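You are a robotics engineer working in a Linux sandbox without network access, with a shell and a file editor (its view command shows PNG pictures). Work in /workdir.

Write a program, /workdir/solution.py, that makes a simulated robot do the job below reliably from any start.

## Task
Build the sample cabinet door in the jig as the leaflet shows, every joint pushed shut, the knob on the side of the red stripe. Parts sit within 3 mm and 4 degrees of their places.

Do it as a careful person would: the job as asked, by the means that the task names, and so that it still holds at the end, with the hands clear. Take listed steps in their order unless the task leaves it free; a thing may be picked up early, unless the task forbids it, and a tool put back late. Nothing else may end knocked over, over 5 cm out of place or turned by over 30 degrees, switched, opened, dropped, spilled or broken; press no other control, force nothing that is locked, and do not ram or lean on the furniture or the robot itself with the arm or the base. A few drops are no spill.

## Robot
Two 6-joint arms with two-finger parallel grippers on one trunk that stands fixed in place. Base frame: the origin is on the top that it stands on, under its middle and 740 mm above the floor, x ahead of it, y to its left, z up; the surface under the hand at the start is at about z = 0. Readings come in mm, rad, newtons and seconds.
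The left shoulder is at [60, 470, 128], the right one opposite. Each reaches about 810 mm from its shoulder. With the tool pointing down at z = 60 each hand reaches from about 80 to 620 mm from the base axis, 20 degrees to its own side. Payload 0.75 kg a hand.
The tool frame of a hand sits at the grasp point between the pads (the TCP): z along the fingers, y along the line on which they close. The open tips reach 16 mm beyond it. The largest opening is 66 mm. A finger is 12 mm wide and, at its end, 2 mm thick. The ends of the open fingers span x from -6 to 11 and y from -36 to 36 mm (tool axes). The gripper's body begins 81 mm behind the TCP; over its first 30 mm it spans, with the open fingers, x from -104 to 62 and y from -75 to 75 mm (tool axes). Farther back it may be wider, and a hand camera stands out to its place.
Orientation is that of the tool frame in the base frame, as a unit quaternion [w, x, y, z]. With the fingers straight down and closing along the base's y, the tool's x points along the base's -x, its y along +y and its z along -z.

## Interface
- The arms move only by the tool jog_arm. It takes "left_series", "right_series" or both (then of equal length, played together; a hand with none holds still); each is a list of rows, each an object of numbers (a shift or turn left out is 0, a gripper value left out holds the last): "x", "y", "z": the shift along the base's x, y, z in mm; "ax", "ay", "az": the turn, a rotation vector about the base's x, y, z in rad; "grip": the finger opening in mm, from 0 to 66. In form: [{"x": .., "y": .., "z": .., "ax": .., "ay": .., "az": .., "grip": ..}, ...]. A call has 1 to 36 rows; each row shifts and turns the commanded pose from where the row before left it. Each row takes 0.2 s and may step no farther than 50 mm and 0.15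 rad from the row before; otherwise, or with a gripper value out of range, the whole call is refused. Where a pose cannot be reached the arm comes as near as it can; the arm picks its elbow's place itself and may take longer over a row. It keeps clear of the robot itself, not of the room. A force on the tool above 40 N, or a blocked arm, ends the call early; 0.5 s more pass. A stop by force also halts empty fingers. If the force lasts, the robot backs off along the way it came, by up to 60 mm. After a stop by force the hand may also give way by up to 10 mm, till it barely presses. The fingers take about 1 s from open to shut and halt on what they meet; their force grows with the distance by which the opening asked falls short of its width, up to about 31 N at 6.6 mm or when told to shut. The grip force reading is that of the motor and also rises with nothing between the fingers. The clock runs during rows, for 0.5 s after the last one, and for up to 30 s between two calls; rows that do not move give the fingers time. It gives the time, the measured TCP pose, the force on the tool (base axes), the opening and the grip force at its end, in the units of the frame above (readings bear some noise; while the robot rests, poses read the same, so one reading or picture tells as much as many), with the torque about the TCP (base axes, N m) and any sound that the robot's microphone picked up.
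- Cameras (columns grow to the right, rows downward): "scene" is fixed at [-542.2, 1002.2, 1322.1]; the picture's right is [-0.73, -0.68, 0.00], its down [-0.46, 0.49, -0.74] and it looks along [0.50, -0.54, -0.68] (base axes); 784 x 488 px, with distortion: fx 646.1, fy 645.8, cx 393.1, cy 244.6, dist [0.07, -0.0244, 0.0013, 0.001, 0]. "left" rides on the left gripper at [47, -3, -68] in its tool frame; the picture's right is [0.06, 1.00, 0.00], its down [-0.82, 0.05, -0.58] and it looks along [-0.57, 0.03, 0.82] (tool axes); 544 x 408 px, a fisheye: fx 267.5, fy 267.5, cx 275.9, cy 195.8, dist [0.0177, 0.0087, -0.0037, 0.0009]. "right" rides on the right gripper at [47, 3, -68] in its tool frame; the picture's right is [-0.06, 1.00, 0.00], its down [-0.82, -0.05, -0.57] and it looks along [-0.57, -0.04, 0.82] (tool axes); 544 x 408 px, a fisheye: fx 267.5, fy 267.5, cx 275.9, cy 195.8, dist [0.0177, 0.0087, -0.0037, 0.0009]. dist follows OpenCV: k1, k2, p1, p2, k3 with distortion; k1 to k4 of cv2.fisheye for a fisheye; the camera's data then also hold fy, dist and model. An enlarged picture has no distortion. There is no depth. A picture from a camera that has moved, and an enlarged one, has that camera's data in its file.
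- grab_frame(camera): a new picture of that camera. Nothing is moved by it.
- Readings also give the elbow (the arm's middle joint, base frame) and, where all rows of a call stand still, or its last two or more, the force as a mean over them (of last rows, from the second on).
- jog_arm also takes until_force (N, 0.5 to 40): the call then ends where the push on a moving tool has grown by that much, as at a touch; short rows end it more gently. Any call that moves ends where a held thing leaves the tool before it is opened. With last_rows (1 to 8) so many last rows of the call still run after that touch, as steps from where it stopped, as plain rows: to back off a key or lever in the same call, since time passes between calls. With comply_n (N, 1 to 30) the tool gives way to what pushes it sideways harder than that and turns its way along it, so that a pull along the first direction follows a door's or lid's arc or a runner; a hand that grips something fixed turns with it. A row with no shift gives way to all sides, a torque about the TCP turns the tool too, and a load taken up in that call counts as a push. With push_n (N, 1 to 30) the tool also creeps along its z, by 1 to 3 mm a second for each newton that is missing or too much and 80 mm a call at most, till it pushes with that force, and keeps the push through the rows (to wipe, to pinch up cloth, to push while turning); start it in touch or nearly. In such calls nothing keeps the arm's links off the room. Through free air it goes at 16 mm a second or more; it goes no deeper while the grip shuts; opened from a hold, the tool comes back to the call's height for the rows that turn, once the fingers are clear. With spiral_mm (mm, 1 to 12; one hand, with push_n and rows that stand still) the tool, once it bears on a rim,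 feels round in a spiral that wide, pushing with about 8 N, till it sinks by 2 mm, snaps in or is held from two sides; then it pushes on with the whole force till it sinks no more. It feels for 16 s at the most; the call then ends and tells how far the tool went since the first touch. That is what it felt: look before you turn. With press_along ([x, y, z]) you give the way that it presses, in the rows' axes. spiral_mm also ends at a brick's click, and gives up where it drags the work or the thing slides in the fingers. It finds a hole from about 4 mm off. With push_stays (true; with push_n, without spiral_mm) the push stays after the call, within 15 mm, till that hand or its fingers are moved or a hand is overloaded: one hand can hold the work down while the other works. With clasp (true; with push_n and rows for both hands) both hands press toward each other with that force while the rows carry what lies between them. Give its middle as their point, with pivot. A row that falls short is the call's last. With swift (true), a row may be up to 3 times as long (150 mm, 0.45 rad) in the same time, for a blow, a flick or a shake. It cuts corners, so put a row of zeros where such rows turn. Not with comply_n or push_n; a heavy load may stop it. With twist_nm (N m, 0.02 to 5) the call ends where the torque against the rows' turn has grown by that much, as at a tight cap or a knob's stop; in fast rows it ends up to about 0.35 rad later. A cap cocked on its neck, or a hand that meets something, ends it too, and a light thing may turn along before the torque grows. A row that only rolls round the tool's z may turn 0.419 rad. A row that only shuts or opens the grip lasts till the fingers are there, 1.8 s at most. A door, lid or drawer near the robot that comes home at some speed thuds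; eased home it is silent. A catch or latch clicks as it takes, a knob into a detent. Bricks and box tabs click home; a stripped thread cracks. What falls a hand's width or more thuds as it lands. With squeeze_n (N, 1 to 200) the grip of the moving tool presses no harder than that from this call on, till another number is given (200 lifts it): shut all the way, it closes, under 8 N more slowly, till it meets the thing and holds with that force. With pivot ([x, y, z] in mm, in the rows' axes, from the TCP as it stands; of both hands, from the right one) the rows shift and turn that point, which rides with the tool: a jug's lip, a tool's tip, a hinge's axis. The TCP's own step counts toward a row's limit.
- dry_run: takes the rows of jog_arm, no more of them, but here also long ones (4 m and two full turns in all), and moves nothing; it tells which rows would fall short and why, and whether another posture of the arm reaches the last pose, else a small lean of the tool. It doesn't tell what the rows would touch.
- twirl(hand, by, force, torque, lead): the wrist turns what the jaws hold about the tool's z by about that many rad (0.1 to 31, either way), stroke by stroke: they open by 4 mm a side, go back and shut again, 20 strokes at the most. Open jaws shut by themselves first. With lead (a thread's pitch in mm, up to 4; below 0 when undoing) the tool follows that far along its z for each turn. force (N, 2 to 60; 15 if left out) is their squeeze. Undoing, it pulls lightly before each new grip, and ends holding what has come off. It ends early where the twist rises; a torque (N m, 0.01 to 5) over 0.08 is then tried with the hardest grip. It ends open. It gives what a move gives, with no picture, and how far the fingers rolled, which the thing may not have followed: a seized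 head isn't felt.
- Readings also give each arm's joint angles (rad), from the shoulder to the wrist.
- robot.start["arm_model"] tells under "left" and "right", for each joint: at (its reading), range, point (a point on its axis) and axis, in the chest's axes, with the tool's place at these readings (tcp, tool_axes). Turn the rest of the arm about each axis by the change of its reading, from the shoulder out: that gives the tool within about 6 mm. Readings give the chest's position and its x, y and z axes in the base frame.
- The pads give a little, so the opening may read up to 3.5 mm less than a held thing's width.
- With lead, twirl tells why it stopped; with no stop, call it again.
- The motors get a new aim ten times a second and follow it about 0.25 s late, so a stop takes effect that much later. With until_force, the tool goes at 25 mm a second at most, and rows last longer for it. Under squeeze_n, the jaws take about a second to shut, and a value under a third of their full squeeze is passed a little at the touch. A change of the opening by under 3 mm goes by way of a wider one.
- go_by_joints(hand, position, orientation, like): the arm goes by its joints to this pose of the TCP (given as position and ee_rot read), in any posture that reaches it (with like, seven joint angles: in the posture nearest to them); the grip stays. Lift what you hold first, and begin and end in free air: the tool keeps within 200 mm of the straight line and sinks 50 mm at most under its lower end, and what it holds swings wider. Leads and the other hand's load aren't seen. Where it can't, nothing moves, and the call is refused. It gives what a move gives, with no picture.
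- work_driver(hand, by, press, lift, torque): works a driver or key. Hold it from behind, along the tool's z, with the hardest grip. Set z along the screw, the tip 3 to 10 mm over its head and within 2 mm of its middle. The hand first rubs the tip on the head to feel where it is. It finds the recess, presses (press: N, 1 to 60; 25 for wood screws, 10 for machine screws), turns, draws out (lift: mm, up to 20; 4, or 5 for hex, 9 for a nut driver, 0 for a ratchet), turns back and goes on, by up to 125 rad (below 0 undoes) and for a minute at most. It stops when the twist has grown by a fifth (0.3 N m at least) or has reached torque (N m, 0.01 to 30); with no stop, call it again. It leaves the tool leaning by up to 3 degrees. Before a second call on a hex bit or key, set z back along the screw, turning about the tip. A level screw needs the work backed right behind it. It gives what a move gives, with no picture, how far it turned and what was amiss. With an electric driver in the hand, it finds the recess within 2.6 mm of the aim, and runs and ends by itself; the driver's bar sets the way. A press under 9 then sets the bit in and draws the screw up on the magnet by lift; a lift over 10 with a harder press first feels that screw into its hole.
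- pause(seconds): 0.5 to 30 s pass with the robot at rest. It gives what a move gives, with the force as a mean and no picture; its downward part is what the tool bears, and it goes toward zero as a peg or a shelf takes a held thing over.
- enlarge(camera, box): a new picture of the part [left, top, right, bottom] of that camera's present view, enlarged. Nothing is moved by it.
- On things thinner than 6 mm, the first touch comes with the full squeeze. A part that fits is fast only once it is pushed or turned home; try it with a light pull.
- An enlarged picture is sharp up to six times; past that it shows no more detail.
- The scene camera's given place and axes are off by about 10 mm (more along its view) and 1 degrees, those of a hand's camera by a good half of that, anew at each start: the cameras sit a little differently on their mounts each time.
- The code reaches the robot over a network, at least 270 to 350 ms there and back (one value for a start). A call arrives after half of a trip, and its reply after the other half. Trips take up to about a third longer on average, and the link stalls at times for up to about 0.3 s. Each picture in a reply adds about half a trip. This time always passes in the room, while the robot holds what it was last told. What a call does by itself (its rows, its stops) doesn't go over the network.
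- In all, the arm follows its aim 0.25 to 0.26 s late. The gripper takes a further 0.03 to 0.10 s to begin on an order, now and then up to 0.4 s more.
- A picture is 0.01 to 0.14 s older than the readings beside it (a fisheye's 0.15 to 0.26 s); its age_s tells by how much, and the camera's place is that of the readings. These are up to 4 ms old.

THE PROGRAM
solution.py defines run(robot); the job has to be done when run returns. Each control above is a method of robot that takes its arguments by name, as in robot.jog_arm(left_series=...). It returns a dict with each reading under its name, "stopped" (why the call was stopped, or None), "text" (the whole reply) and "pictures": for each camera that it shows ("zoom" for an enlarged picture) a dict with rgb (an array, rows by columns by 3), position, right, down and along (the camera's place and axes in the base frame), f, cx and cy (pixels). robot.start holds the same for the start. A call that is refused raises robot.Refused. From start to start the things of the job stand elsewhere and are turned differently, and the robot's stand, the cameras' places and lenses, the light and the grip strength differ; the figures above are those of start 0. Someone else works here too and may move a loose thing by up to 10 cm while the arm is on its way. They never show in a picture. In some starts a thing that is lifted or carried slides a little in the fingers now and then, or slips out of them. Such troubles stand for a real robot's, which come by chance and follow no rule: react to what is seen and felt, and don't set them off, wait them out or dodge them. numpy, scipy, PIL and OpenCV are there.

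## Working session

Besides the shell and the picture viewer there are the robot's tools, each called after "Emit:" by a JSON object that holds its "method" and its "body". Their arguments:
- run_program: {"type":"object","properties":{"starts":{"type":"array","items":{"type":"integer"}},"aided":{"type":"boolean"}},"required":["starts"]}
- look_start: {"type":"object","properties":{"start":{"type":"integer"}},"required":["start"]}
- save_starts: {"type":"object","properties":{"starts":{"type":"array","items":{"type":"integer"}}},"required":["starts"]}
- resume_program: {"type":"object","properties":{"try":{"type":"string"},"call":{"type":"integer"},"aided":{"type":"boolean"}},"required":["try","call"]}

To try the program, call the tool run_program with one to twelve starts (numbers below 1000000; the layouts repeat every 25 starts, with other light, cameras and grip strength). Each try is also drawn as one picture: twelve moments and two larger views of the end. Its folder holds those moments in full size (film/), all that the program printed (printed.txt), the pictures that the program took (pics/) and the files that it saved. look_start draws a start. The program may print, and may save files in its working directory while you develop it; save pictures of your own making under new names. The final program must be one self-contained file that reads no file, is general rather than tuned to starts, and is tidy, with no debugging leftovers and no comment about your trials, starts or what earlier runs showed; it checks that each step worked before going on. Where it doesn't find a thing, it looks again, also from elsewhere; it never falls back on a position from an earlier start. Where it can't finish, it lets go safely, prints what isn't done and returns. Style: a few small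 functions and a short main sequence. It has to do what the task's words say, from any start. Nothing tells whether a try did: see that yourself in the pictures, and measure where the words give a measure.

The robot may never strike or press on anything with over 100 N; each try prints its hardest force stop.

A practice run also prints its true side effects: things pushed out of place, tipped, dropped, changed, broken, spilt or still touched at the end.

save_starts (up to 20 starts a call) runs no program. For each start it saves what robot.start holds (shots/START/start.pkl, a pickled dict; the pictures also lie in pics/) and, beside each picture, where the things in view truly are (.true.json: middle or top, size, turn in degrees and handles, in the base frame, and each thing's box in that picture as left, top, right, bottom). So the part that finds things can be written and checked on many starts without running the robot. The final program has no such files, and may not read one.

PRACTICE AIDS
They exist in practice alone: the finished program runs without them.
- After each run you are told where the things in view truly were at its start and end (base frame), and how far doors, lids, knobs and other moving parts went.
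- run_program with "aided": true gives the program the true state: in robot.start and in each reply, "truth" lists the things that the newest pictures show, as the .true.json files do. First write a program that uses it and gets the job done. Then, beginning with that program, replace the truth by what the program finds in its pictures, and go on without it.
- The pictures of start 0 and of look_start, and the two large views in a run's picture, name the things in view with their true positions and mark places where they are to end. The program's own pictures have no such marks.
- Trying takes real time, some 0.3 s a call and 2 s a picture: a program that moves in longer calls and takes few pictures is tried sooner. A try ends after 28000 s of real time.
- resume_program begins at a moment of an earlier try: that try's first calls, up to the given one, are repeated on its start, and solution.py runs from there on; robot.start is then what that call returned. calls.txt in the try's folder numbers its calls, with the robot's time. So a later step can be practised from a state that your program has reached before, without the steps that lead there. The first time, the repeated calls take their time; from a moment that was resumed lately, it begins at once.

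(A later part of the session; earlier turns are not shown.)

```bash
cd /workdir && cat dev/harn.py dev/lib.py dev/sum.py dev/show.py tmp/t40.py dev/o.sh; ls runs | tail -30
```

```text
import sys, pickle, time, traceback, builtins, resource
cv2.setNumThreads(1)
np.set_printoptions(precision=2, suppress=True, linewidth=200)
LOG, FITS, VIEWS, OUT = [], [], {}, open('out.txt', 'w', buffering=1)
SHAPES = {v: k for k, v in list(globals().items()) if isinstance(v, Shape)}; SHAPES.update({f: 'FINGERS[%d]' % i for i, f in enumerate(FINGERS)})
def print(*a, **k): builtins.print('[%d]' % (len(LOG) - 1), *a, file=OUT)
def strip(r): return dict(r, pictures={k: dict(p, rgb=None) for k, p in (r.get('pictures') or {}).items()})
class Rec:
    def __init__(s, robot): s.r = robot; s.start = robot.start; s.Refused = robot.Refused; LOG.append(('start', {}, strip(robot.start)))
    def __getattr__(s, n):
        def f(**k):
            out = getattr(s.r, n)(**k); LOG.append((n, k, strip(out)))
            if any('out of reach' in x or 'leant' in x for x in out): print('EVENT', [x for x in out if 'out of reach' in x or 'leant' in x])
            if out.get('stopped'): print('STOP', out['stopped'])
            return out
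        return f
_vi, _fit = View.__init__, fit
def vi(s, *a):
    _vi(s, *a); s.n = len(LOG) - 1; VIEWS[s.n] = dict(f=s.f, middle=s.middle, side=s.arm.side, depth=cv2.imencode('.png', np.uint16(np.maximum(s.depth, 0)))[1])
View.__init__ = vi
def fit(pairs, slacks, bodies=(), attempts=2):
    things = list(dict.fromkeys([t for p in pairs for t in p] + list(bodies))); ix = things.index; before = [t.pose for t in things]
    r = _fit(pairs, slacks, bodies, attempts)
    if len(pairs) < 14 or len(slacks) > 1 or len(LOG) > 90: FITS.append(dict(call=len(LOG) - 1, things=[t.n if isinstance(t, View) else (t.name, SHAPES[t.shape]) for t in things], before=before, after=[t.pose for t in things],
        pairs=[(ix(v), ix(b)) for v, b in pairs], slacks=[([ix(m) for m in s.members if m in things], s.pivot, s.sigma) for s in slacks], attempts=attempts, share=agreement(r)))
    return r
def guarded(job, robot):
    try: job(Rec(robot))
    except Exception as e: print(traceback.format_exc()); builtins.print(repr(e)[:100])
    finally:
        print('END sim', [r['time_s'] for n, k, r in LOG if 'time_s' in r][-1], 'cpu', round(time.process_time()), 'MB', resource.getrusage(0).ru_maxrss // 1024, 'pics', len(VIEWS))
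        pickle.dump(LOG, open('log.pkl', 'wb')); pickle.dump((VIEWS, FITS), open('fits.pkl', 'wb'))
class Pk(pickle.Pickler):
    def persistent_id(s, o):
        if isinstance(o, Shape): return ('shape', SHAPES[o])
        if isinstance(o, Rec): return ('robot', 0)
        if isinstance(o, type) and o.__name__ in globals() and o is globals()[o.__name__] and o.__module__ == __name__: return ('shape', o.__name__)
def checkpoint(tag, *state):
    with open('ck_%d.pkl' % (len(LOG) - 1 + CALL0[0]), 'wb') as f: Pk(f).dump(state)
    print('CK', tag, len(LOG) - 1 + CALL0[0])
CALL0 = [0]
def restore(robot, run, call):
    CALL0[0] = call
    class Up(pickle.Unpickler):
        def persistent_load(s, p): return robot if p[0] == 'robot' else eval(p[1])
    return Up(open('/workdir/runs/%s/ck_%d.pkl' % (run, call), 'rb')).load()
def rel(joint_pose, part):
    return (step_between(np.eye(4), inv(joint_pose) @ part.pose) * [1, 1, 1, 57.3, 57.3, 57.3]).round(1)
def force(arm):
    r = next(l[2] for l in LOG[::-1] if arm.side + '_force' in l[2]); return np.round(r[arm.side + '_force'])
import pickle,time,sys,glob,json,os
sys.path.insert(0,'/workdir')
for f in sorted(glob.glob('/workdir/src/*.py')): exec(compile(open(f).read(),f,'exec'))
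from mont import mont
np.set_printoptions(precision=2,suppress=True,linewidth=200)
def loadlog(run):
    d=glob.glob(f'/workdir/runs/{run}*')[0]; L=pickle.load(open(d+'/log.pkl','rb')); F=sorted(glob.glob(d+'/pics/*zoom.png'),key=lambda f:int(os.path.basename(f).split('_')[0])); i=0
    for n,k,r in L:
        if n=='enlarge' and i<len(F): r['pictures']['zoom']['file']=F[i]; i+=1
    return L
def rgb(p):
    if p['rgb'] is None: p['rgb']=np.ascontiguousarray(cv2.imread(p['file'])[:,:,::-1])
    return p
def draw(v,bodies,scale=2,occ=None):
    im=cv2.resize((v.rgb[:,:,::-1]*(0.75+0.25*(v.depth[...,None]==UNBLOCKED))).astype(np.uint8),None,fx=scale,fy=scale,interpolation=cv2.INTER_CUBIC)
    sol=np.vstack([b.planes for b in occ or bodies])
    for b in bodies:
        m=Marks(v,b,sol)
        for p,s in zip(m.pixels,m.spans):
            a,c=((p-s*.5+.5)*scale-.5)*16,((p+s*.5+.5)*scale-.5)*16
            cv2.line(im,a.astype(int),c.astype(int),(0,255,0),1,cv2.LINE_AA,4)
    return im
class Fake:
    def __init__(s,L): s.start=L[0][2]
def replay(L,arms):
    """yields (arm, other arm, box, picture, truth) with readings set"""
    for n,k,r in L[1:]:
        if 'left_position' in r:
            for a in arms.values(): a.read(r)
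        if n=='enlarge': yield arms[k['camera']],arms['left' if k['camera']=='right' else 'right'],k['box'],rgb(r['pictures']['zoom']),r.get('truth')
SURV=sorted(os.path.basename(d) for d in glob.glob('/workdir/runs/009*')+glob.glob('/workdir/runs/010*'))
def survey_views(run):
    L=loadlog(run); arms={h:Arm(Fake(L),h) for h in SIDES}; F={h:[] for h in SIDES}; arms['left'].other=arms['right']; arms['right'].other=arms['left']; V=[]; T={}
    for a,o,b,p,t in replay(L,arms):
        for x in t or []: T[(x['name'],round(x['centre'][0]/8),round(x['centre'][1]/8))]=x
        v=View(a,p)
        if b[0]==130:
            v.pose=a.eye; F[a.side]+=[(v,Body('f',f.shape,inv(a.tool())@f.pose)) for f in a.fingers()]
            if len(F[a.side])==4:
                a.eye=pickle.load(open(f'/workdir/tmp/eye_{run}.pkl','rb'))[a.side]
        else:
            v.wide=b[0]==95; V.append(v)
    return arms,V,list(T.values())
def truth_bodies(T):
    B=[]
    for x in T:
        n=x['name']; P=shift(*x['centre'])@turn(Z,np.radians(x['yaw']))
        if n=='plain stile': B.append(Body(n,PLAIN_STILE,P))
        if n=='knob stile': B.append(Body(n,KNOB_STILE,P@shift(y=9.5)))
        if n.endswith('rail') and x['tilt']==90 and x['centre'][2]<12: P[2,3]=9.5; B.append(Body(n,RAIL,P@turn(X,PI/2)))
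        if n=='rail holder': P[2,3]=0; B.append(Body(n,RAIL_HOLDER,P@turn(Z,PI/2)))
        if n=='panel holder': P[2,3]=0; B.append(Body(n,PANEL_HOLDER,P))
        if n=='door panel': B.append(Body(n,PANEL,P))
    return B
def calibrated(run):
    arms,V,T=survey_views(run); A=list(arms.values()); E,p=pickle.load(open(f'/workdir/tmp/cal_{run}.pkl','rb'))
    for a,e in zip(A,E): a.error=e
    for v in V: v.pose=v.arm.tool(v.q)@v.arm.eye
    return A,V,T,p
def nearest(T,b):
    c=[x for x in T if b.name.split()[-1] in x['name'].split()[-1] and (b.name in x['name'])]
    if not c: return None,999
    p=carry(b.pose,(b.shape.corners.min(0)+b.shape.corners.max(0))/2)
    x=min(c,key=lambda x:norm(p-x['centre'])); return x,norm(p-x['centre'])
def sketch(bodies,hl=None,extra=(),title=''):
    im=np.full((720,1200,3),255,np.uint8); f=lambda p:np.int32(np.c_[650-p[:,1],680-p[:,0]])
    for b in sorted(bodies,key=lambda b:b.corners[:,2].max()):
        for s in b.shape.solids:
            h=cv2.convexHull(f(carry(b.pose,s))); cv2.fillConvexPoly(im,h,(150,150,255) if b is hl else (220,220,220)); cv2.polylines(im,[h],True,(0,0,0),1)
    for s in list(STAND_BALLS[[0,-1,-4]])+list(extra): cv2.circle(im,f(s[None])[0],int(s[3]),(255,0,0),1)
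    cv2.putText(im,title,(10,40),0,1.2,(0,0,0),2)
    return im
def rundir(run): return sorted(glob.glob(f'/workdir/runs/{run}'))[-1]
def load_fits(run):
    d=rundir(run); VS,FS=pickle.load(open(d+'/fits.pkl','rb')); L=pickle.load(open(d+'/log.pkl','rb'))
    F=sorted(glob.glob(d+'/pics/*zoom.png'),key=lambda f:int(os.path.basename(f).split('_')[0])); N=[i for i,l in enumerate(L) if l[0]=='enlarge']
    for i,f in zip(N,F[len(F)-len(N):]):
        if i in VS: VS[i]['file']=f
    return VS,FS,L
def revive(VS,F,when='after'):
    T=[]
    for t,P in zip(F['things'],F[when]):
        if isinstance(t,tuple): T.append(Body(t[0],eval(t[1]),P))
        else:
            v=View.__new__(View); d=VS[t]; v.f,v.middle,v.pose,v.n,v.side=d['f'],d['middle'],P,t,d['side']; v.depth=np.float32(cv2.imdecode(d['depth'],-1) if 'depth' in d else (cv2.imdecode(d['free'],0)==255)*UNBLOCKED); v.rgb=np.ascontiguousarray(cv2.imread(d['file'])[:,:,::-1]); T.append(v)
    return T,[(T[a],T[b]) for a,b in F['pairs']],[Slack([T[m] for m in ms],p,s[:3],s[3:]) for ms,p,s in F['slacks']],[t for t in T if isinstance(t,Body)]
def label(im,s): cv2.putText(im,s,(4,16),0,.55,(0,255,255),1,cv2.LINE_AA); return im
def restore(run,call,robot=None):
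    class Up(pickle.Unpickler):
        def persistent_load(s,p): return robot if p[0]=='robot' else eval(p[1])
    return Up(open('%s/ck_%d.pkl'%(rundir(run),call),'rb')).load()
def scatter(sets,title='',size=260,lim=None):
    im=np.full((size,size,3),255,np.uint8); A=np.hstack([np.array(s,float) for s in sets])
    lo,hi=(np.percentile(A,.5,axis=1),np.percentile(A,99.5,axis=1)) if lim is None else np.array(lim,float).T; pad=(hi-lo)*.05+1e-9; lo=lo-pad; hi=hi+pad
    f=lambda x,y:(int((x-lo[0])/(hi[0]-lo[0])*size),int(size-(y-lo[1])/(hi[1]-lo[1])*size))
    cv2.line(im,f(0,lo[1]),f(0,hi[1]),(190,190,190)); cv2.line(im,f(lo[0],0),f(hi[0],0),(190,190,190))
    for s,c in zip(sets,[(255,0,0),(0,0,255),(0,160,0),(0,140,200),(160,0,160),(0,0,0)]*9):
        for x,y in zip(*s):
            if np.isfinite(x+y) and abs(x)+abs(y)<1e6: cv2.circle(im,f(x,y),1,c,-1)
    cv2.putText(im,title,(3,12),0,.4,(0,0,0)); cv2.putText(im,'x %.3g..%.3g y %.3g..%.3g'%(lo[0],hi[0],lo[1],hi[1]),(3,size-4),0,.38,(0,0,0)); cv2.rectangle(im,(0,0),(size-1,size-1),(0,0,0))
    return im

def rebuild(run,upto=None):
    """calibrated cell, wide views and later views of a run's first survey, and the truth at the start"""
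    L=loadlog(run); VS,FS=pickle.load(open(rundir(run)+'/fits.pkl','rb')); cell=Cell(Fake(L)); arms={a.side:a for a in cell.arms}; wide=[]; later=[]; T={}
    for F in FS:
        if len(F['things'])>1 and isinstance(F['things'][1],tuple) and F['things'][1][0]=='finger': arms[VS[F['things'][0]]['side']].eye=F['after'][0]
    for i,(n,k,r) in enumerate(L[:upto]):
        for x in r.get('truth') or []: T.setdefault((x['name'],round(x['centre'][0]/8),round(x['centre'][1]/8)),x) if len(wide)<17 and not later else 0
        if i and 'left_position' in r:
            for a in cell.arms: a.read(r)
        if n=='enlarge' and k['box']!=list(FINGER_BOX):
            if len(wide)==16 and upto is None: break
            v=View(arms[k['camera']],rgb(r['pictures']['zoom'])); v.n=i; (wide if len(wide)<16 else later).append(v)
    pts=calibrate(cell.arms,wide)
    for v in later: v.pose=v.arm.tool(v.q)@v.arm.eye
    return cell,wide,later,pts,list(T.values())
def cks(run): return sorted(int(f.split('_')[-1][:-4]) for f in glob.glob(rundir(run)+'/ck_*.pkl'))
def cell_at(run,call):
    c=max(k for k in cks(run) if k<=call); st=restore(run,c); return st[0]
def gap_report(cell,arm,q,opening=None):
    B=arm.balls(q,opening); out=[]
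    for b in [ROOM]+cell.bodies:
        g=distance(b.planes,B[:,:3])-B[:,3]; out.append((round(g.min()),b.name,int(g.argmin())))
    return sorted(out)[:3]

def view_at(L,cell,call):
    """the View of an enlarge call, made anew with the readings before it"""
    r=next(l[2] for l in L[call::-1] if 'left_position' in l[2])
    for a in cell.arms: a.load=None; a.read(r)
    v=View([a for a in cell.arms if a.side==L[call][1]['camera']][0],rgb(L[call][2]['pictures']['zoom'])); v.n,v.side=call,v.arm.side
    return v
# sum.py RUN... : near misses in the logs
import sys,re,glob,numpy as np,collections
np.set_printoptions(precision=2,suppress=True,linewidth=200)
S=collections.defaultdict(list)
nums=lambda s:[float(x) for x in re.findall(r'-?\d+\.?\d*',s)]
for d in sorted(x for a in sys.argv[1:] for x in glob.glob('/workdir/runs/'+a)):
    ev=[]
    for l in open(d+'/out.txt'):
        w=l.split()
        if len(w)<2 or w[0][0]!='[': continue
        v=nums(l)[1:]
        if w[1] in('Trouble:','STOP','EVENT','put','back','Not','Traceback'): ev.append(l.strip()[:110])
        if w[1]=='END': ev.append(' '.join(w[:6]))
        if w[1]=='fit':
            kind=[x for x in w if x in('stile','rail','panel')][0]; S[w[2]+' '+kind].append(v[:2])
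            if v[0]<=.5 or v[1]<=.42: ev.append(' '.join(w[:1]+w[2:w.index(kind)+3]))
        if w[1]=='reach': S['reach'].append([v[0],np.linalg.norm(v[1:3]),abs(v[3]),np.linalg.norm(v[4:7])])
        if w[1]=='grip': S['grip miss'].append(v[2:5])
        if w[1] in('lowered','pressed'): S[w[1]].append(np.abs([v[0],v[1],v[2] if abs(v[2])<50 else 0]))
        if w[1]=='door': S['door'] += [[x] for x in v[:5]]
    print(d.split('/')[-1],' | '.join(ev))
for k in sorted(S): A=np.array(S[k]); print(k.ljust(20),len(A),*[np.percentile(a,[0,10,50,90,100]) for a in A.T])
# show.py RUN cols width call[r|b] ...   (r: raw, b: before)
exec(open('/workdir/dev/lib.py').read())
VS,FS,L=load_fits(sys.argv[1]); ims=[]; w=int(sys.argv[3])
for a in sys.argv[4:]:
    c=int(a.rstrip('rb')); Fs=[F for F in FS if F['call']==c]
    if not Fs: ims.append(label(cv2.imread(VS[c]['file']),a)); continue
    T,P,S,B=revive(VS,Fs[-1],'before' if a[-1]=='b' else 'after')
    for v in dict.fromkeys(v for v,b in P):
        ims.append(label(draw(v,[] if a[-1]=='r' else [b for u,b in P if u is v],w/544,B),f'{v.n} {v.side[0]}'))
mont(ims,int(sys.argv[2]),w)
exec(open('/workdir/dev/lib.py').read())
run=sys.argv[1]; a,b=int(sys.argv[2]),int(sys.argv[3])
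L=pickle.load(open(rundir(run)+'/log.pkl','rb'))
for i in range(a,b+1):
    n,k,r=L[i]
    if n=='jog_arm':
        s='left' if 'left_series' in k else 'right'
        extra=[x for x in r if 'reach' in x or 'leant' in x]
        print(i,s,len(k[s+'_series']),np.round(r[s+'_position']),np.round(r[s+'_force']),np.delete(r[s+'_joint angles'],2).round(2),r['stopped'],extra)
    else:
        print(i,n,[(t['name'][:7],t['centre'],t['tilt'],t['yaw']) for t in r.get('truth') or [] if any(w in t['name'] for w in sys.argv[4:])])
#!/bin/bash
# o.sh RUN from to : out.txt between calls
awk -v a=$2 -v b=$3 '{n=substr($1,2,length($1)-2)+0; if(n>=a&&n<=b) print}' /workdir/runs/$1/out.txt | grep -v "  reach" | sed 's/  */ /g; s/\[ /[/g' | cut -c1-170
010_start73
010_start74
011_start13
011_start22
011_start9
012_start13
012_start22
012_start9
013_start22
014_start22
015_start13
015_start22
015_start3
015_start9
016_start100
016_start101
016_start102
016_start103
016_start104
016_start105
016_start106
016_start107
016_start108
016_start109
016_start110
016_start111
017_start105
017_start106
017_start109
017_start111
```

```bash
cd /workdir && cat src/e_view.py src/f_calib.py
```

```text
# ---------------------------------------------------------------- pictures

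UNBLOCKED = 5000.0


class View:
    """An enlarged picture of a hand camera, and how far each pixel sees before the robot is in the way."""

    def __init__(self, arm, picture):
        self.arm, self.rgb = arm, picture["rgb"]
        self.f, self.middle = picture["f"], np.array([picture["cx"], picture["cy"]])
        self.q = inverse(arm.side, picture_pose(picture) @ inv(arm.mount))
        self.locate()
        height, width = self.rgb.shape[:2]
        balls = np.vstack([arm.links(arm.q)[:-2], arm.other.balls(), STAND_BALLS])
        middles, radii = carry(inv(self.pose), balls[:, :3]), balls[:, 3]
        along = self.rays(np.mgrid[2:width:4, 2:height:4].T) @ middles.T
        inside = along ** 2 + radii ** 2 - (middles ** 2).sum(1)
        depth = np.where((inside > 0) & (along > 0), along - np.sqrt(abs(inside)), UNBLOCKED).min(-1)
        depth = cv2.resize(np.float32(depth), (width, height), interpolation=cv2.INTER_NEAREST)
        self.depth = self.past_fingers = np.pad(depth[4:-4, 4:-4], 4)
        self.depth = self.behind(arm.fingers() + arm.other.fingers(), 0.015)

    def locate(self):
        self.pose = self.arm.tool(self.q) @ self.arm.eye

    def rays(self, pixels):
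        return unit(np.insert((pixels - self.middle) / self.f, Z, 1, axis=-1))

    def behind(self, bodies, rim):
        """How far each pixel sees with these bodies, and a rim of so many rad around them, in the way too."""
        depth = self.depth
        for body in bodies:
            for solid in body.shape.solids:
                corners = carry(inv(self.pose) @ body.pose, solid)
                pixels = self.middle + self.f * corners[:, :2] / np.maximum(corners[:, 2:], 5)
                if corners[:, Z].max() > 5:
                    outline, mask = cv2.convexHull(pixels.astype(np.int32)), np.zeros(depth.shape, np.uint8)
                    cv2.fillConvexPoly(mask, outline, 1)
                    cv2.polylines(mask, [outline], True, 1, 1 + int(2 * rim * self.f))
                    depth = np.where(mask, np.minimum(depth, np.float32(corners[:, Z].min())), depth)
        return depth

    def project(self, points):
        local = carry(inv(self.pose), points)
        return self.middle + self.f * local[..., :2] / np.maximum(local[..., 2:], 1e-3)

    def shows(self, points, depth=None):
        depth = self.depth if depth is None else depth
        return sample(depth, self.project(points), cv2.INTER_NEAREST) > norm(points - self.pose[:3, 3], axis=-1)


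def sample(image, pixels, blend=cv2.INTER_LINEAR):
    """Image values at an array of pixel positions; zero outside."""
    flat = np.clip(pixels, -9, 9999).reshape(-1, 2).astype(np.float32)
    square = np.resize(flat, (len(flat) // 512 + 1, 512, 2))
    values = cv2.remap(image, square, None, blend).reshape((-1,) + image.shape[2:])
    return values[:len(flat)].reshape(pixels.shape[:-1] + image.shape[2:])


# ---------------------------------------------------------------- fitting shapes to edges

STEPS = np.arange(-18, 19)
STAGES = ((1, 40), (0.3, 40), (0.1, 1), (0, 1))     # share of the slack that is searched, and beginnings


class Marks:
    """The pieces of a body's edges that a view shows, and the steps in colour across them."""

    def __init__(self, view, body, solids):
        self.view, self.body = view, body
        middles, halves = np.moveaxis(body.shape.edges, 1, 0)
        ends = carry(body.pose, np.array([middles - 0.8 * halves, middles + 0.8 * halves]))
        keep = np.flatnonzero(view.shows(ends).all(0))
        for end in ends:
            keep = keep[~hidden(solids, view.pose[:3, 3], end[keep])]
        a, b = view.project(ends[:, keep])
        self.points, self.pixels, self.spans = ends.mean(0)[keep], (a + b) / 2, (b - a) / 2
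        self.normals = unit(self.spans[:, ::-1] * [1, -1] + 1e-9)
        self.weights, self.directions = np.minimum(norm(b - a, axis=1) / 8, 1), unit(halves[keep])

    def rates(self, pivot):
        """Pixels by which each mark moves across its edge as the body moves in the pivot's axes."""
        moved = self.view.project(self.points[:, None] + pivot[:3, :3].T / 100) - self.pixels[:, None]
        rates = (moved * self.normals[:, None]).sum(-1) * 100
        return np.hstack([rates, np.cross(carry(inv(pivot), self.points), rates)])

    def profiles(self, stride):
        """Strength and place of the colour steps across each mark, in strides."""
        across = self.pixels[:, None] + stride * STEPS[:, None] * self.normals[:, None]
        spots = across[:, :, None] + np.linspace(-1, 1, 7)[:, None] * self.spans[:, None, None]
        colours = np.sqrt(sample(self.view.rgb, spots).mean(2) / 255)
        slope = norm(gaussian_filter1d(colours, 0.8, axis=1, order=1), axis=2)
        before, after = np.roll(slope, 1, 1), np.roll(slope, -1, 1)
        away = norm(self.points - self.view.pose[:3, 3], axis=1, keepdims=True)
        seen = sample(self.view.depth, across, cv2.INTER_NEAREST) > away
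        peak = (slope > before) & (slope >= after) & (abs(STEPS) < 17) & seen
        place = STEPS + peak * 0.5 * (after - before) / np.maximum(2 * slope - before - after, 1e-9)
        return peak * np.clip((slope - 0.003) / 0.035, 0, 1) ** 1.3, place


class Slack:
    """Views and bodies that may move together, by about so many mm and rad in a pivot's axes."""

    def __init__(self, members, pivot, mm, rad):
        self.members, self.pivot = members, pivot
        self.sigma = np.r_[np.broadcast_to(mm, 3), np.broadcast_to(rad, 3)]

    def rates(self, marks):
        sign = (marks.body in self.members) - (marks.view in self.members)
        return marks.rates(self.pivot) * self.sigma * sign if sign else np.zeros((len(marks.points), 6))

    def give(self, move):
        motion = self.pivot @ to_pose(move * self.sigma) @ inv(self.pivot)
        for member in self.members:
            member.pose = motion @ member.pose


def align(rates, weights, strength, place, done, tries):
    """The motion, in sigmas, that best lays marks on colour steps, from a number of random beginnings."""
    count, size = rates.shape
    moves = RANDOM.normal(0, 1, (tries, size)) * np.linspace(0, 1.3, tries)[:, None]
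    for blur in (3.0, 2.0, 1.3, 0.9)[0 if tries > 1 else 1:]:
        near, moment = (gaussian_filter1d(a, blur, axis=1) * blur * 2.5 for a in (strength, strength * place))
        for _ in range(3):
            shifts = moves @ rates.T
            at = np.arange(count), np.clip(np.rint(shifts).astype(int) - STEPS[0], 0, len(STEPS) - 1)
            support = near[at] / (near[at] + 0.25)
            trust = support * weights / (2 * blur ** 2)
            pull = (trust * (moment[at] / (near[at] + 1e-9) - shifts)) @ rates - done - moves
            stiffness = np.array([rates.T * row @ rates for row in trust]) + np.eye(size)
            moves += np.linalg.solve(stiffness, pull[..., None])[..., 0]
    best = np.argmax(support @ weights - ((done + moves) ** 2).sum(1))
    return moves[best], support[best]


def converge(pairs, slacks, bodies, stages=STAGES, stray=0.0):
    """Coarse to fine, move the slacks till the edges match. Returns the marks and a score."""
    def give(move):
        for slack, part in zip(slacks, np.split(move, np.cumsum([len(s.sigma) for s in slacks]))):
            slack.give(part)
        return move

    done = give(np.concatenate([RANDOM.normal(0, stray, len(s.sigma)) * (s.sigma > 0) for s in slacks]))
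    for share, tries in stages:
        found = [Marks(view, body, np.vstack([b.planes for b in {body, *bodies}])) for view, body in pairs]
        found = [marks for marks in found if len(marks.points) > 3]
        if not found:
            return [], -np.inf
        columns = []
        for marks in found:
            rates = np.hstack([slack.rates(marks) for slack in slacks])
            stride = np.clip(share * np.percentile(norm(rates, axis=1), 80) / 7, 1, 5)
            columns.append((rates / stride, marks.weights, *marks.profiles(stride)))
        move, support = align(*map(np.concatenate, zip(*columns)), done, tries)
        done = done + give(move)
    for marks, part in zip(found, np.split(support, np.cumsum([len(m.points) for m in found]))):
        marks.support = part
    return found, sum((m.support - 0.3) @ m.weights for m in found) - done @ done


def fit(pairs, slacks, bodies=(), attempts=2):
    """Move the slacks so that in each (view, body) pair the body's edges lie on the picture's.

    `bodies` may hide edges. Returns the marks, each with the support that it found.
    """
    members = list({member for slack in slacks for member in slack.members})
    before, results = [member.pose for member in members], []
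    for attempt in range(attempts):
        found, score = converge(pairs, slacks, bodies, stray=min(attempt, 0.8))
        results.append((found, score, [member.pose for member in members]))
        for member, pose in zip(members, before):
            member.pose = pose
    found, _, poses = max(results, key=lambda result: result[1])
    for member, pose in zip(members, poses):
        member.pose = pose
    return found


def agreement(found):
    """Share of the marks that lie on an edge of their picture."""
    return sum(m.support @ m.weights for m in found) / (sum(m.weights.sum() for m in found) + 3)


def pinned(found):
    """The least such share among the marks that would show a slide along one of their body's axes."""
    crosswise = [(m.support, m.weights[:, None] * (1 - m.directions ** 2)) for m in found]
    return np.min((sum(s @ w for s, w in crosswise) + 3) / (sum(w.sum(0) for _, w in crosswise) + 5))


def missing(found):
    """Whether marks that should be seen clearly lack their edges."""
    return sum((0.3 - m.support) @ m.weights for m in found) > 2


# ---------------------------------------------------------------- calibration

ARM_SIGMA = np.r_[0.03, 0.03, 0.03, 0.05, 0.05, 0.08, 5, 5, 3, 1, 1, 1, 0.005, 0.005, 0.005]


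def features(view):
    """Rays to the distinctive spots of a picture, and their descriptions."""
    grey = np.sqrt(view.rgb.mean(2))
    grey = np.uint8(np.clip(grey / np.percentile(grey, 99), 0, 1) * 255)
    sift = cv2.SIFT_create(1200, contrastThreshold=0.01)
    spots, looks = sift.detectAndCompute(grey, cv2.erode(np.uint8(view.depth == UNBLOCKED), np.ones((9, 9))))
    return view.rays(np.array([spot.pt for spot in spots])), np.sqrt(looks / looks.sum(1, keepdims=True))


def matches(views):
    """For each spot that two views share: the numbers of the views, and its ray in each."""
    numbers, rays = [], []
    for (i, (a, looks_a)), (j, (b, looks_b)) in itertools.combinations(enumerate(map(features, views)), 2):
        unlike = 1 - looks_a @ looks_b.T
        best, (least, second) = unlike.argmin(1), np.partition(unlike, 1)[:, :2].T
        for k in np.flatnonzero((least < 0.64 * second) & (unlike.argmin(0)[best] == np.arange(len(a)))):
            numbers.append((i, j))
            rays.append((a[k], b[best[k]]))
    return np.transpose(numbers), np.swapaxes(rays, 0, 1)


def calibrate(arms, views):
    """Find the arms' errors at which matched rays meet. Returns the points where they do."""
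    numbers, rays = matches(views)

    def crossings(x):
        for arm, part in zip(arms, x.reshape(2, -1)):
            arm.error = part * ARM_SIGMA
        for view in views:
            view.locate()
        poses = np.array([view.pose for view in views])[numbers]
        (a, b), (here, there) = np.einsum("...ij,...j->...i", poses[..., :3, :3], rays), poses[..., :3, 3]
        off_a, off_b, normal = np.cross(there - here, a), np.cross(there - here, b), np.cross(a, b)
        depth = (off_b * normal).sum(1) / (normal * normal).sum(1)
        return (off_a * b).sum(1) / norm(np.hstack([off_a, off_b]), axis=1), here + a * depth[:, None]

    x = np.zeros(2 * len(ARM_SIGMA))
    for scale in np.geomspace(0.06, 0.002, 20):
        miss = crossings(x)[0]
        J = np.transpose([crossings(x + d)[0] - miss for d in np.eye(len(x)) / 1000]) * 1000
        trust = 1 / (3 * scale ** 2 * (1 + (miss / scale) ** 2) ** 2)
        x = x - np.linalg.solve(J.T * trust @ J + np.eye(len(x)), J.T * trust @ miss + x)
    miss, points = crossings(x)
    return points[abs(miss) < 0.002]


class ArmSlack:
    """The errors of an arm, which move all of its views."""

    def __init__(self, arm, views):
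        self.arm, self.sigma = arm, ARM_SIGMA / 2
        self.members = [view for view in views if view.arm is arm]
        poses, steps = [view.pose for view in self.members], []
        for move in np.eye(len(self.sigma)) / 1000:
            self.give(move)
            steps.append([step_between(pose, view.pose) * 1000 for pose, view in zip(poses, self.members)])
            self.give(-move)
        self.steps = dict(zip(self.members, np.moveaxis(steps, 0, -1)))

    def rates(self, marks):
        steps = self.steps.get(marks.view, np.zeros((6, len(self.sigma))))
        return -marks.rates(shift(*marks.view.pose[:3, 3])) @ steps

    def give(self, move):
        self.arm.error = self.arm.error + move * self.sigma
        for view in self.members:
            view.locate()


def polish(arms, views, bodies):
    """Refine the arms' errors on the edges of known bodies, of which those on the table lie flat."""
    slacks = [ArmSlack(arm, views) for arm in arms]
    sunk = np.median([body.corners[:, Z].min() for body in bodies])
    for slack in slacks:
        slack.give(-sunk * np.eye(len(slack.sigma))[6 + Z] / slack.sigma)
    for body in bodies:
        body.pose = shift(z=-sunk) @ body.pose
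        up = body.pose[:3, :3] @ np.rint(body.pose[Z, :3])
        flat = up[Z] > 0.998 and abs(body.corners[:, Z].min()) < 7
        if flat:
            body.pose = stepped(body.pose, np.r_[0, 0, 0, np.cross(unit(up), UP)])
            body.pose = shift(z=-body.corners[:, Z].min()) @ body.pose
        free = np.array([1, 1, not flat]), np.array([not flat, not flat, 1])
        slacks.append(Slack([body], shift(*body.pose[:3, 3]), 4 * free[0], 0.015 * free[1]))
    return converge(list(itertools.product(views, bodies)), slacks, bodies, [(share, 1) for share in (2, 2, 1, 1, 0, 0, 0)])[0]
```

```bash
cd /workdir && cat src/g_find.py src/i_survey.py
```

```text
# ---------------------------------------------------------------- finding things by colour

CELL = 4.0
PLAN_X, PLAN_Y = np.arange(-60, 700, CELL), np.arange(-560, 760, CELL)
WHITE, BROWN = 0, 1
GROOVE_STEP = 0.33      # a step in log brightness between those of a plain and of a grooved face


def plan_points(height):
    return np.stack(np.meshgrid(PLAN_X, PLAN_Y, [height], indexing="ij"), -1)[:, :, 0]


def colours(view, pixels):
    """How white and how brown these pixels are, measured against the table top."""
    table = plan_points(0)[20:-35:3, 10:-10:3]
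    table = sample(view.rgb, view.project(table[view.shows(table)]))
    table = np.median(np.log(table + 3.0), 0)
    red, green, blue = np.moveaxis(np.log(sample(view.rgb, pixels) + 3.0) - table, -1, 0)
    white = np.clip((blue - red) / 0.35, -0.3, 1) * np.clip((blue + 0.5) / 0.4, 0, 1)
    brown = np.clip((red - green + 0.3 * np.minimum(blue - red, 0)) / 0.14, -0.2, 1)
    return white, brown


def plan(views, known, colour, height):
    """A map of one colour on a level plane, from all views, leaving out the known bodies."""
    points, total, count = plan_points(height), 0, 0.3
    for view in views:
        weight = view.shows(points, view.behind(known, 0.005)) * unit(view.pose[:3, 3] - points)[..., Z] ** 2
        total, count = total + weight * colours(view, view.project(points))[colour], count + weight
    return np.float32(total / count)


def rectangles(colour_map, length, width, near, radius, rim=12):
    """Yields (contrast, pose) of the places, best first, where the map shows a rectangle of that size."""
    reach = int((np.hypot(length, width) / 2 + 2 * rim) / CELL)
    u, v = np.mgrid[-reach:reach + 1, -reach:reach + 1] * CELL
    yaws, scores = np.arange(0, PI, PI / 36), []
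    for yaw in yaws:
        along = abs(u * np.cos(yaw) + v * np.sin(yaw)) - length / 2
        across = abs(v * np.cos(yaw) - u * np.sin(yaw)) - width / 2
        inside, ends, sides = (np.clip(0.5 - np.maximum(a, b) / CELL, 0, 1) for a, b in (
            (along, across), (abs(along - rim) - rim / 2, across), (along, abs(across - rim) - rim / 2)))
        kernel = inside / inside.sum() - 0.3 * ends / ends.sum() - 0.5 * sides / sides.sum()
        scores.append(cv2.filter2D(colour_map, -1, kernel, borderType=cv2.BORDER_CONSTANT))
    best, turns = np.max(scores, 0), np.argmax(scores, 0)
    spots = plan_points(0)[..., :2]
    best[norm(spots - near, axis=2) > radius] = -1
    while True:
        i, j = np.unravel_index(best.argmax(), best.shape)
        yield best[i, j], shift(PLAN_X[i], PLAN_Y[j]) @ turn(Z, yaws[turns[i, j]])
        best[norm(spots - spots[i, j], axis=2) < 25] = -1


# How each shape may lie: its pose on the table, and length, width and height of its top.
Rest = namedtuple("Rest", "pose length width heights")
RESTS = {
    STILE: [Rest(shift(z=9.5) @ turn(X, PI / 2), 300, 40, [19]), Rest(shift(z=20), 300, 19, [40])],
    RAIL: [Rest(shift(z=9.5) @ turn(X, PI / 2) @ turn(Y, PI / 2), 120, 40, [19]),
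           Rest(shift(z=20) @ turn(Y, PI / 2), 120, 19, [40])],
    PANEL: [Rest(shift(z=3) @ turn(X, PI / 2), 104, 133, [6]), Rest(shift(z=71.5), 104, 8, [32, 132])],
    JIG: [Rest(np.eye(4), 336, 70, [20])],
    RAIL_HOLDER: [Rest(np.eye(4), 220, 90, [23])],
    FULL_HOLDER: [Rest(shift(y=y), 104, 8, [32, 132]) for y in SLOTS]}
FIXTURES = {JIG: BROWN, RAIL_HOLDER: BROWN, FULL_HOLDER: WHITE}
KINDS = {STILE: STILE, PLAIN_STILE: STILE, KNOB_STILE: STILE,
         RAIL: RAIL, END_RAIL: RAIL, MIDDLE_RAIL: RAIL, PANEL: PANEL}
LEANS = [shift(z=4 + 70 * abs(tilt)) @ turn(Y, tilt) for tilt in (-0.33, -0.15, 0, 0.15, 0.33)] + [
    shift(z=6) @ turn(X, tilt) for tilt in (-0.35, 0.35)]


def refit(body, views, known, mm, rad, attempts=1):
    """Fit one body to the views. Returns how well it agrees with them."""
    slack = Slack([body], shift(*body.pose[:3, 3]), mm, rad)
    return agreement(fit([(view, body) for view in views], [slack], known, attempts))


def find(shape, views, known, near, radius):
    """The body of this shape that the views show best beside the known ones, and how well it fits."""
    def places(rest, lift=0):
        colour = FIXTURES.get(shape, WHITE)
        colour_map = np.mean([plan(views, known, colour, height + lift) for height in rest.heights], 0)
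        return rectangles(colour_map, rest.length, rest.width, near, radius)

    def tried(pose, contrast, mm, rad):
        body = Body("thing", shape, pose)
        share = refit(body, views, known, mm, rad, 3 if shape in FIXTURES else 1)
        return contrast * share ** 3, share, body

    results = [tried(place @ rest.pose, contrast, [5, 5, 1], [0.01, 0.01, 0.05]) for rest in RESTS[shape]
               for contrast, place in itertools.islice(places(rest), 3)]
    best = max(results, key=lambda result: result[0])
    if shape not in FIXTURES and best[1] < 0.62:
        rest = RESTS[shape][0]
        contrast, place = next(places(rest, 8))
        middle = shift(*rest.pose[:3, 3])
        results += [tried(place @ middle @ lean @ inv(middle) @ rest.pose, 0.9 * contrast, 6, 0.1) for lean in LEANS]
    return max(results, key=lambda result: result[0])[:0:-1]


def tints(body, rows, facing, views, known):
    """Log colour of each row of points on a face of a body in each view, and weights for the views."""
    points, solids = carry(body.pose, rows), np.vstack([b.planes for b in {body, *known}])
    normal, logs, weights = body.pose[:3, :3] @ facing, [np.zeros((len(rows), 3))], [0.01]
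    for view in views:
        eye = view.pose[:3, 3]
        way = eye - points.mean((0, 1))
        clear = ~hidden(solids, eye, points.reshape(-1, 3) + normal).reshape(points.shape[:2])
        seen = (clear & view.shows(points)).all(0)
        if seen.any() and unit(way) @ normal > 0.2:
            logs.append(np.log(sample(view.rgb, view.project(points[:, seen])) + 3.0).mean(1))
            weights.append(seen.mean() * min(view.f * (way @ normal) / (way @ way), 2) ** 2)
    return np.array(logs), np.array(weights) / sum(weights)


def grooved(body, side, half_length, views, known):
    """The sharpest step in brightness across a narrow face; `side` is the face's normal."""
    along = np.linspace(-half_length, half_length, 40)[:, None] * np.cross(side, [0, 1, 0])
    rows = np.array([along + np.multiply(side, 20) + [0, y, 0] for y in np.arange(-6, 6.1, 0.5)])
    logs, weights = tints(body, rows, side, views, known)
    steps = abs(logs[:, 3:] - logs[:, :-3]).mean(2).max(1)
    return weights @ steps + weights[0] * GROOVE_STEP


def redness(jig, side, views, known):
    rows = np.array([[[x, 26 * side, z] for x in np.linspace(-120, 120, 24)] for z in (20, 24, 28)])
    logs, weights = tints(jig, rows, [0, side, 0], views, known)
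    return weights @ (logs @ [1, -1, 0]).max(1)


def find_leaflet(points, views):
    """The slanted board on which most of the matched points lie."""
    points, best = points[(abs(points - [500, 0, 140]) < [250, 600, 125]).all(1)], []
    for yaw in -PI / 2 + np.arange(-0.5, 0.5, 0.01):
        along, deep, high = carry(turn(Z, -yaw), points).T
        foot = deep - high * 153 / 265
        near = abs(foot[::10, None] - foot) < 4
        on = near[near.sum(1).argmax()]
        if on.sum() > len(best):
            best = along[on]
            pose = turn(Z, yaw) @ shift(np.percentile(best, [1, 99]).mean(), np.median(foot[on]) + 99)
    leaflet = Body("leaflet", LEAFLET, pose)
    refit(leaflet, views, [], [2, 20, 0], [0, 0, 0.01], 3)
    return leaflet


# ---------------------------------------------------------------- getting to know the table

# Where each camera looks first: x, y, azimuth and elevation in degrees, distance, roll of the wrist.
SURVEY = {
    "left": [(310, 40, 100, 60, 420, 1.5), (310, 60, 160, 60, 380, -1.3), (310, 60, 50, 60, 380, 0),
             (450, 200, 150, 70, 400, 2.5), (450, 480, 170, 70, 400, 0), (220, 560, 0, 80, 380, -2.5),
             (100, 230, 30, 75, 380, -1), (130, 50, 60, 70, 400, 0.5)],
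    "right": [(310, 20, -100, 60, 420, -1.5), (310, 0, -150, 60, 380, 1.3), (310, 0, -60, 60, 380, 0),
              (430, -150, -150, 70, 400, -2.5), (330, -330, 180, 70, 400, 0), (330, -300, 90, 72, 420, -1),
              (280, -370, -60, 72, 400, 1), (150, -150, -45, 70, 400, 2.5)]}
WIDE, FINGER_BOX = (95, 0, 455, 360), (130, 40, 420, 330)
FLIPS = [np.eye(4), turn(Z, PI), turn(X, PI), turn(Y, PI)]
STOCK = {STILE: ("stile", 2), RAIL: ("rail", 3), PANEL: ("panel", 2)}
REAL = 0.47     # least agreement of a body that is really there


def find_eye(cell, arm):
    """Measure how the camera sits behind the fingers."""
    views, pairs = [], []
    for opening in (20, OPEN):
        arm.grip(opening)
        views.append(cell.picture(arm, FINGER_BOX))
        views[-1].pose, views[-1].depth = arm.eye, views[-1].past_fingers
        pairs += [(views[-1], Body("finger", f.shape, inv(arm.tool()) @ f.pose)) for f in arm.fingers()]
    if agreement(fit(pairs, [Slack(views, arm.eye, [7, 7, 15], 0.008)], attempts=24)) > REAL:
        arm.eye = views[0].pose


def survey(cell):
    """Wide pictures of the whole table from both hands."""
    views = []
    for arm in cell.arms:
        cell.home(arm)
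    for arm in cell.arms:
        for x, y, azimuth, elevation, distance, roll in SURVEY[arm.side]:
            cell.face([arm], np.array([[x, y, 20.0]]), bearing(*np.radians([azimuth, elevation])), distance, roll)
            if arm.eye is arm.mount:
                find_eye(cell, arm)
            views.append(cell.picture(arm, WIDE))
        cell.home(arm)
    return views


def search(cell, name, shape, views, near=(310, 100), radius=800, guesses=()):
    """Find one more body in the views, adding looks from elsewhere till it shows clearly."""
    for attempt in range(6):
        body, share = find(shape, views, cell.bodies, near, radius * (1 + attempt))
        for pose in guesses:
            if all(norm((pose - known.pose)[:3, 3]) > 15 for known in cell.bodies):
                again = Body(name, shape, pose)
                again_share = refit(again, views, cell.bodies, 3, 0.03)
                if again_share > share:
                    body, share = again, again_share
        note("   search", name, round(share, 2), body.pose[:3, 3].round())
        if share > REAL:
            body.name = name
            cell.bodies.append(body)
            return body
        spot = body.pose[:3, 3] if attempt % 2 == 0 else [*near + RANDOM.normal(0, radius / 4, 2), 20]
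        for azimuth in RANDOM.uniform(0, PI) + np.array([0, 2.2]):
            views.append(cell.picture(cell.face(cell.free(), np.array([spot]), bearing(azimuth, 1.2), 340), WIDE))
    raise Failed("a %s is not to be seen" % name)


def find_parts(cell, views, kinds):
    """Find anew the parts of these kinds that are not in the door."""
    old = [part for part in cell.loose if KINDS[part.shape] in kinds]
    cell.bodies, cell.loose = ([body for body in bodies if body not in old] for bodies in (cell.bodies, cell.loose))
    for kind in kinds:
        name, count = STOCK[kind]
        guesses = [part.pose for part in old if KINDS[part.shape] is kind]
        for _ in range(count - sum(KINDS[part.shape] is kind for part in cell.door[1:])):
            cell.loose.append(search(cell, name, kind, views, guesses=guesses))


def side_look(cell, body, points, side, rise):
    """A close picture of some points of a body, from a side given in its axes."""
    way = body.pose[:3, :3] @ side
    view = cell.look(carry(body.pose, points), unit(way + rise * UP), 220)
    share = agreement(fit([(view, body)], [Slack([view], body.pose, 2, 0.008)], cell.bodies))
    note("   side", body.name, round(share, 2))
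    return view


def face_stripe(cell, jig, views):
    """Turn the jig's frame so that the red stripe is on its -y side."""
    for side in (1, -1, 1, -1):
        if abs(redness(jig, 1, views, cell.bodies) - redness(jig, -1, views, cell.bodies)) > 0.25:
            break
        views = views + [side_look(cell, jig, box(90, [26 * side], [26]), [0, side, 0], RANDOM.uniform(0.8, 1.6))]
    jig.pose = jig.pose @ FLIPS[int(redness(jig, 1, views, cell.bodies) > redness(jig, -1, views, cell.bodies))]


def groove_signs(cell, part, axis, views=()):
    """How clearly a part's two narrow faces, on the + and the - side of an axis, show a groove."""
    sides, signs = np.eye(3)[axis] * [[1], [-1]], []
    for side in sides:
        if part.pose[Z, :3] @ side > -0.7 and (not views or part.pose[Z, :3] @ side < 0.7):
            views = [*views, side_look(cell, part, 20 * side + box(60, 9.5, 60) * (1 - abs(side)), side, 0.8)]
        signs.append(grooved(part, side, 140 if axis == Z else 50, views, cell.bodies))
    return np.array(signs)


def stile_signs(cell, stile):
    """For each way in which a stile's frame may be flipped: the signs of a knob, and of a groove on top."""
    views = [side_look(cell, stile, box((105 * end, 150 * end), 30, 20), [end, 0, 0], 6) for end in (1, -1)]
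    knobs = [Body("knob", KNOB, stile.pose @ flip) for flip in FLIPS]
    knobs = [0.35 if knob.pose[Z, Y] > 0.7 else refit(knob, views, cell.bodies, 1, 0) for knob in knobs]
    return knobs, np.repeat(np.minimum(groove_signs(cell, stile, Z, views), 2 * GROOVE_STEP), 2)


def name_rails(cell):
    """The middle rail is the one whose back, too, shows a groove."""
    rails = sorted((part for part in cell.loose if KINDS[part.shape] is RAIL), key=lambda rail: rail.back)
    for rail in rails:
        middle = rail is rails[-1] and all(part.shape is not MIDDLE_RAIL for part in cell.door)
        rail.name, rail.shape = ("middle rail", MIDDLE_RAIL) if middle else ("end rail", END_RAIL)


def name_parts(cell):
    """Tell which stile and which rail is which, and turn their frames as their grooves and the knob lie."""
    stiles, rails = ([part for part in cell.loose if part.shape is kind] for kind in (STILE, RAIL))
    signs = [stile_signs(cell, stile) for stile in stiles]
    note("stiles", np.round(signs, 2).tolist())
    for k, (stile, (knobs, grooves)) in enumerate(zip(stiles, signs)):
        if k == np.argmax([max(knobs) for knobs, _ in signs]):
            stile.name, stile.shape, flip = "knob stile", KNOB_STILE, np.argmax(knobs - grooves / 3)
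        else:
            stile.name, stile.shape, flip = "plain stile", PLAIN_STILE, np.argmax(grooves)
        stile.pose = stile.pose @ FLIPS[flip]
    for rail in rails:
        grooves = groove_signs(cell, rail, X)
        note("rail", grooves.round(2))
        rail.pose, rail.back = rail.pose @ FLIPS[np.argmax(grooves)], grooves.min()
    name_rails(cell)


def explore(cell):
    """Calibrate the arms and find everything on the table."""
    cell.bodies, cell.loose = [], []
    views = survey(cell)
    cell.bodies.append(find_leaflet(calibrate(cell.arms, views), views))
    jig = search(cell, "jig", JIG, views)
    cell.door = [jig]
    find_parts(cell, views, [STILE, RAIL])
    x, y = jig.pose[:2, 3]
    search(cell, "rail holder", RAIL_HOLDER, views, (x, y + 290), 160)
    holder = search(cell, "panel holder", FULL_HOLDER, views, (x, y - 290), 220)
    polish(cell.arms, views, cell.bodies[1:])
    holder.shape, panels = PANEL_HOLDER, [Body("panel", PANEL, holder.pose @ shift(0, y, 71.5)) for y in SLOTS]
    cell.bodies, cell.loose = cell.bodies + panels, cell.loose + panels
    cell.unseen.pose = shift(y=y - 470)
    face_stripe(cell, jig, views)
    name_parts(cell)
    cell.explored = True
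```

```bash
cd /workdir && dev/o.sh 017_start111 195 420 | head -70; dev/o.sh 017_start105 0 2000 | grep -B6 -A3 slipped
```

```text
[204] fit measure end rail 0.66 0.61 [0.7 -0.5 0.5 0.3 0.3 -0.1]
[204] door [0.54 0.71]
[204] CK advance 204
[207] fit sight end rail 0.68 0.63 [-1.1 5.2 -0.6 0.2 0. -0.6]
[209] fit sight end rail 0.67 0.63 [0. 0.3 0.2 -0.5 0.1 -0.4]
[221] grip left 40 39.3 [-0.25 0.39 -1.09 -0. -0. 0.01] [0. 0. 0.] [0. 0.97 0.26]
[222] STOP stopped in row 11 (left hand): the held thing left the tool; the commanded pose is now the measured one
[222] Trouble: the end rail slipped out of the fingers.
[265] stands plain stile 0.66 0.67 1.2
[265] stands end rail 0.62 0.54 2.5
[265] stands end rail 0.31 0.28 2.9
[265] stands middle rail 0.3 0.3 1.3
[265] stands panel 0.38 0.39 3.4
[265] stands panel 0.39 0.3 4.3
[265] stands knob stile 0.31 0.26 5.5
[265] search stile 0.74 [196. 26. 20.]
[265] search rail 0.69 [234. 228. 9.]
[265] search rail 0.65 [32. 224. 9.]
[265] search panel 0.63 [216. -286. 69.]
[265] search panel 0.59 [293. -334. 70.]
[267] side stile 0.73
[269] side stile 0.71
[269] stiles [[[0.59, 0.0, 0.0, 0.01], [0.01, 0.01, 0.33, 0.33]]]
[271] side rail 0.65
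[274] side rail 0.66
[274] rail [0.61 0.3 ]
[276] side rail 0.73
[278] side rail 0.62
[278] rail [0.03 1.06]
[278] CK advance 278
[281] fit sight end rail 0.69 0.6 [-1.3 2.5 0.9 0.5 0.1 -0.1]
[283] fit sight end rail 0.69 0.62 [0.2 0.8 -0.2 0.3 0. -0.2]
[293] grip left 40 39.1 [-0.17 -0.76 -0.52 0.01 0.01 -0.01] [0. 0. 0.] [0. 1. 0.]
[294] STOP stopped in row 13 (left hand): the held thing left the tool; the commanded pose is now the measured one
[294] Trouble: the end rail slipped out of the fingers.
[337] stands plain stile 0.66 0.66 1.3
[337] stands end rail 0.61 0.53 2.6
[337] stands end rail 0.31 0.29 1.4
[337] stands middle rail 0.3 0.29 2.8
[337] stands panel 0.36 0.36 3.1
[337] stands panel 0.39 0.29 5.4
[337] stands knob stile 0.29 0.24 5.5
[337] search stile 0.73 [196. 26. 20.]
[337] search rail 0.68 [234. 227. 9.]
[337] search rail 0.63 [20. 239. 10.]
[337] search panel 0.65 [217. -286. 70.]
[337] search panel 0.6 [293. -335. 71.]
[339] side stile 0.73
[341] side stile 0.69
[341] stiles [[[0.58, 0.0, 0.0, 0.01], [0.01, 0.01, 0.33, 0.33]]]
[343] side rail 0.65
[345] side rail 0.65
[345] rail [0.37 0.93]
[348] side rail 0.7
[350] side rail 0.65
[350] rail [0.05 1.04]
[350] CK advance 350
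[354] fit sight end rail 0.71 0.69 [-2.5 6.2 0.4 -0.3 0.8 -1. ]
[356] fit sight end rail 0.67 0.63 [-0.1 -0.1 0. -0.3 0.1 -0.5]
[367] grip left 40 39.2 [-0.22 -0.83 -0.75 0. -0. -0. ] [0. 0. 0.] [0. 0.97 0.26]
[368] STOP stopped in row 9 (left hand): the held thing left the tool; the commanded pose is now the measured one
[368] Trouble: the end rail slipped out of the fingers.
[411] stands plain stile 0.66 0.66 0.9
[411] stands end rail 0.59 0.51 2.4
[411] stands end rail 0.31 0.29 1.3
[411] stands middle rail 0.29 0.28 2.1
[411] stands panel 0.38 0.39 3.6
[411] stands panel 0.36 0.3 1.1
[411] stands knob stile 0.3 0.26 5.0
[411] search stile 0.73 [196. 26. 20.]
[165] door [0.66]
[165] CK advance 165
[168] fit sight end rail 0.71 0.69 [0.7 -0.8 0.4 0.1 -0. 0.1]
[171] fit sight end rail 0.67 0.66 [0. 0.2 0.1 0. 0.1 0. ]
[183] grip left 40 39.0 [0.09 -0.18 -0.41 0. 0. 0. ] [0. 0. 0.] [0. 0.71 -0.71]
[184] STOP stopped in row 8 (left hand): the held thing left the tool; the commanded pose is now the measured one
[184] Trouble: the end rail slipped out of the fingers.
[226] stands plain stile 0.72 0.68 1.9
[226] stands end rail 0.32 0.28 3.3
[226] stands end rail 0.31 0.28 2.7
```

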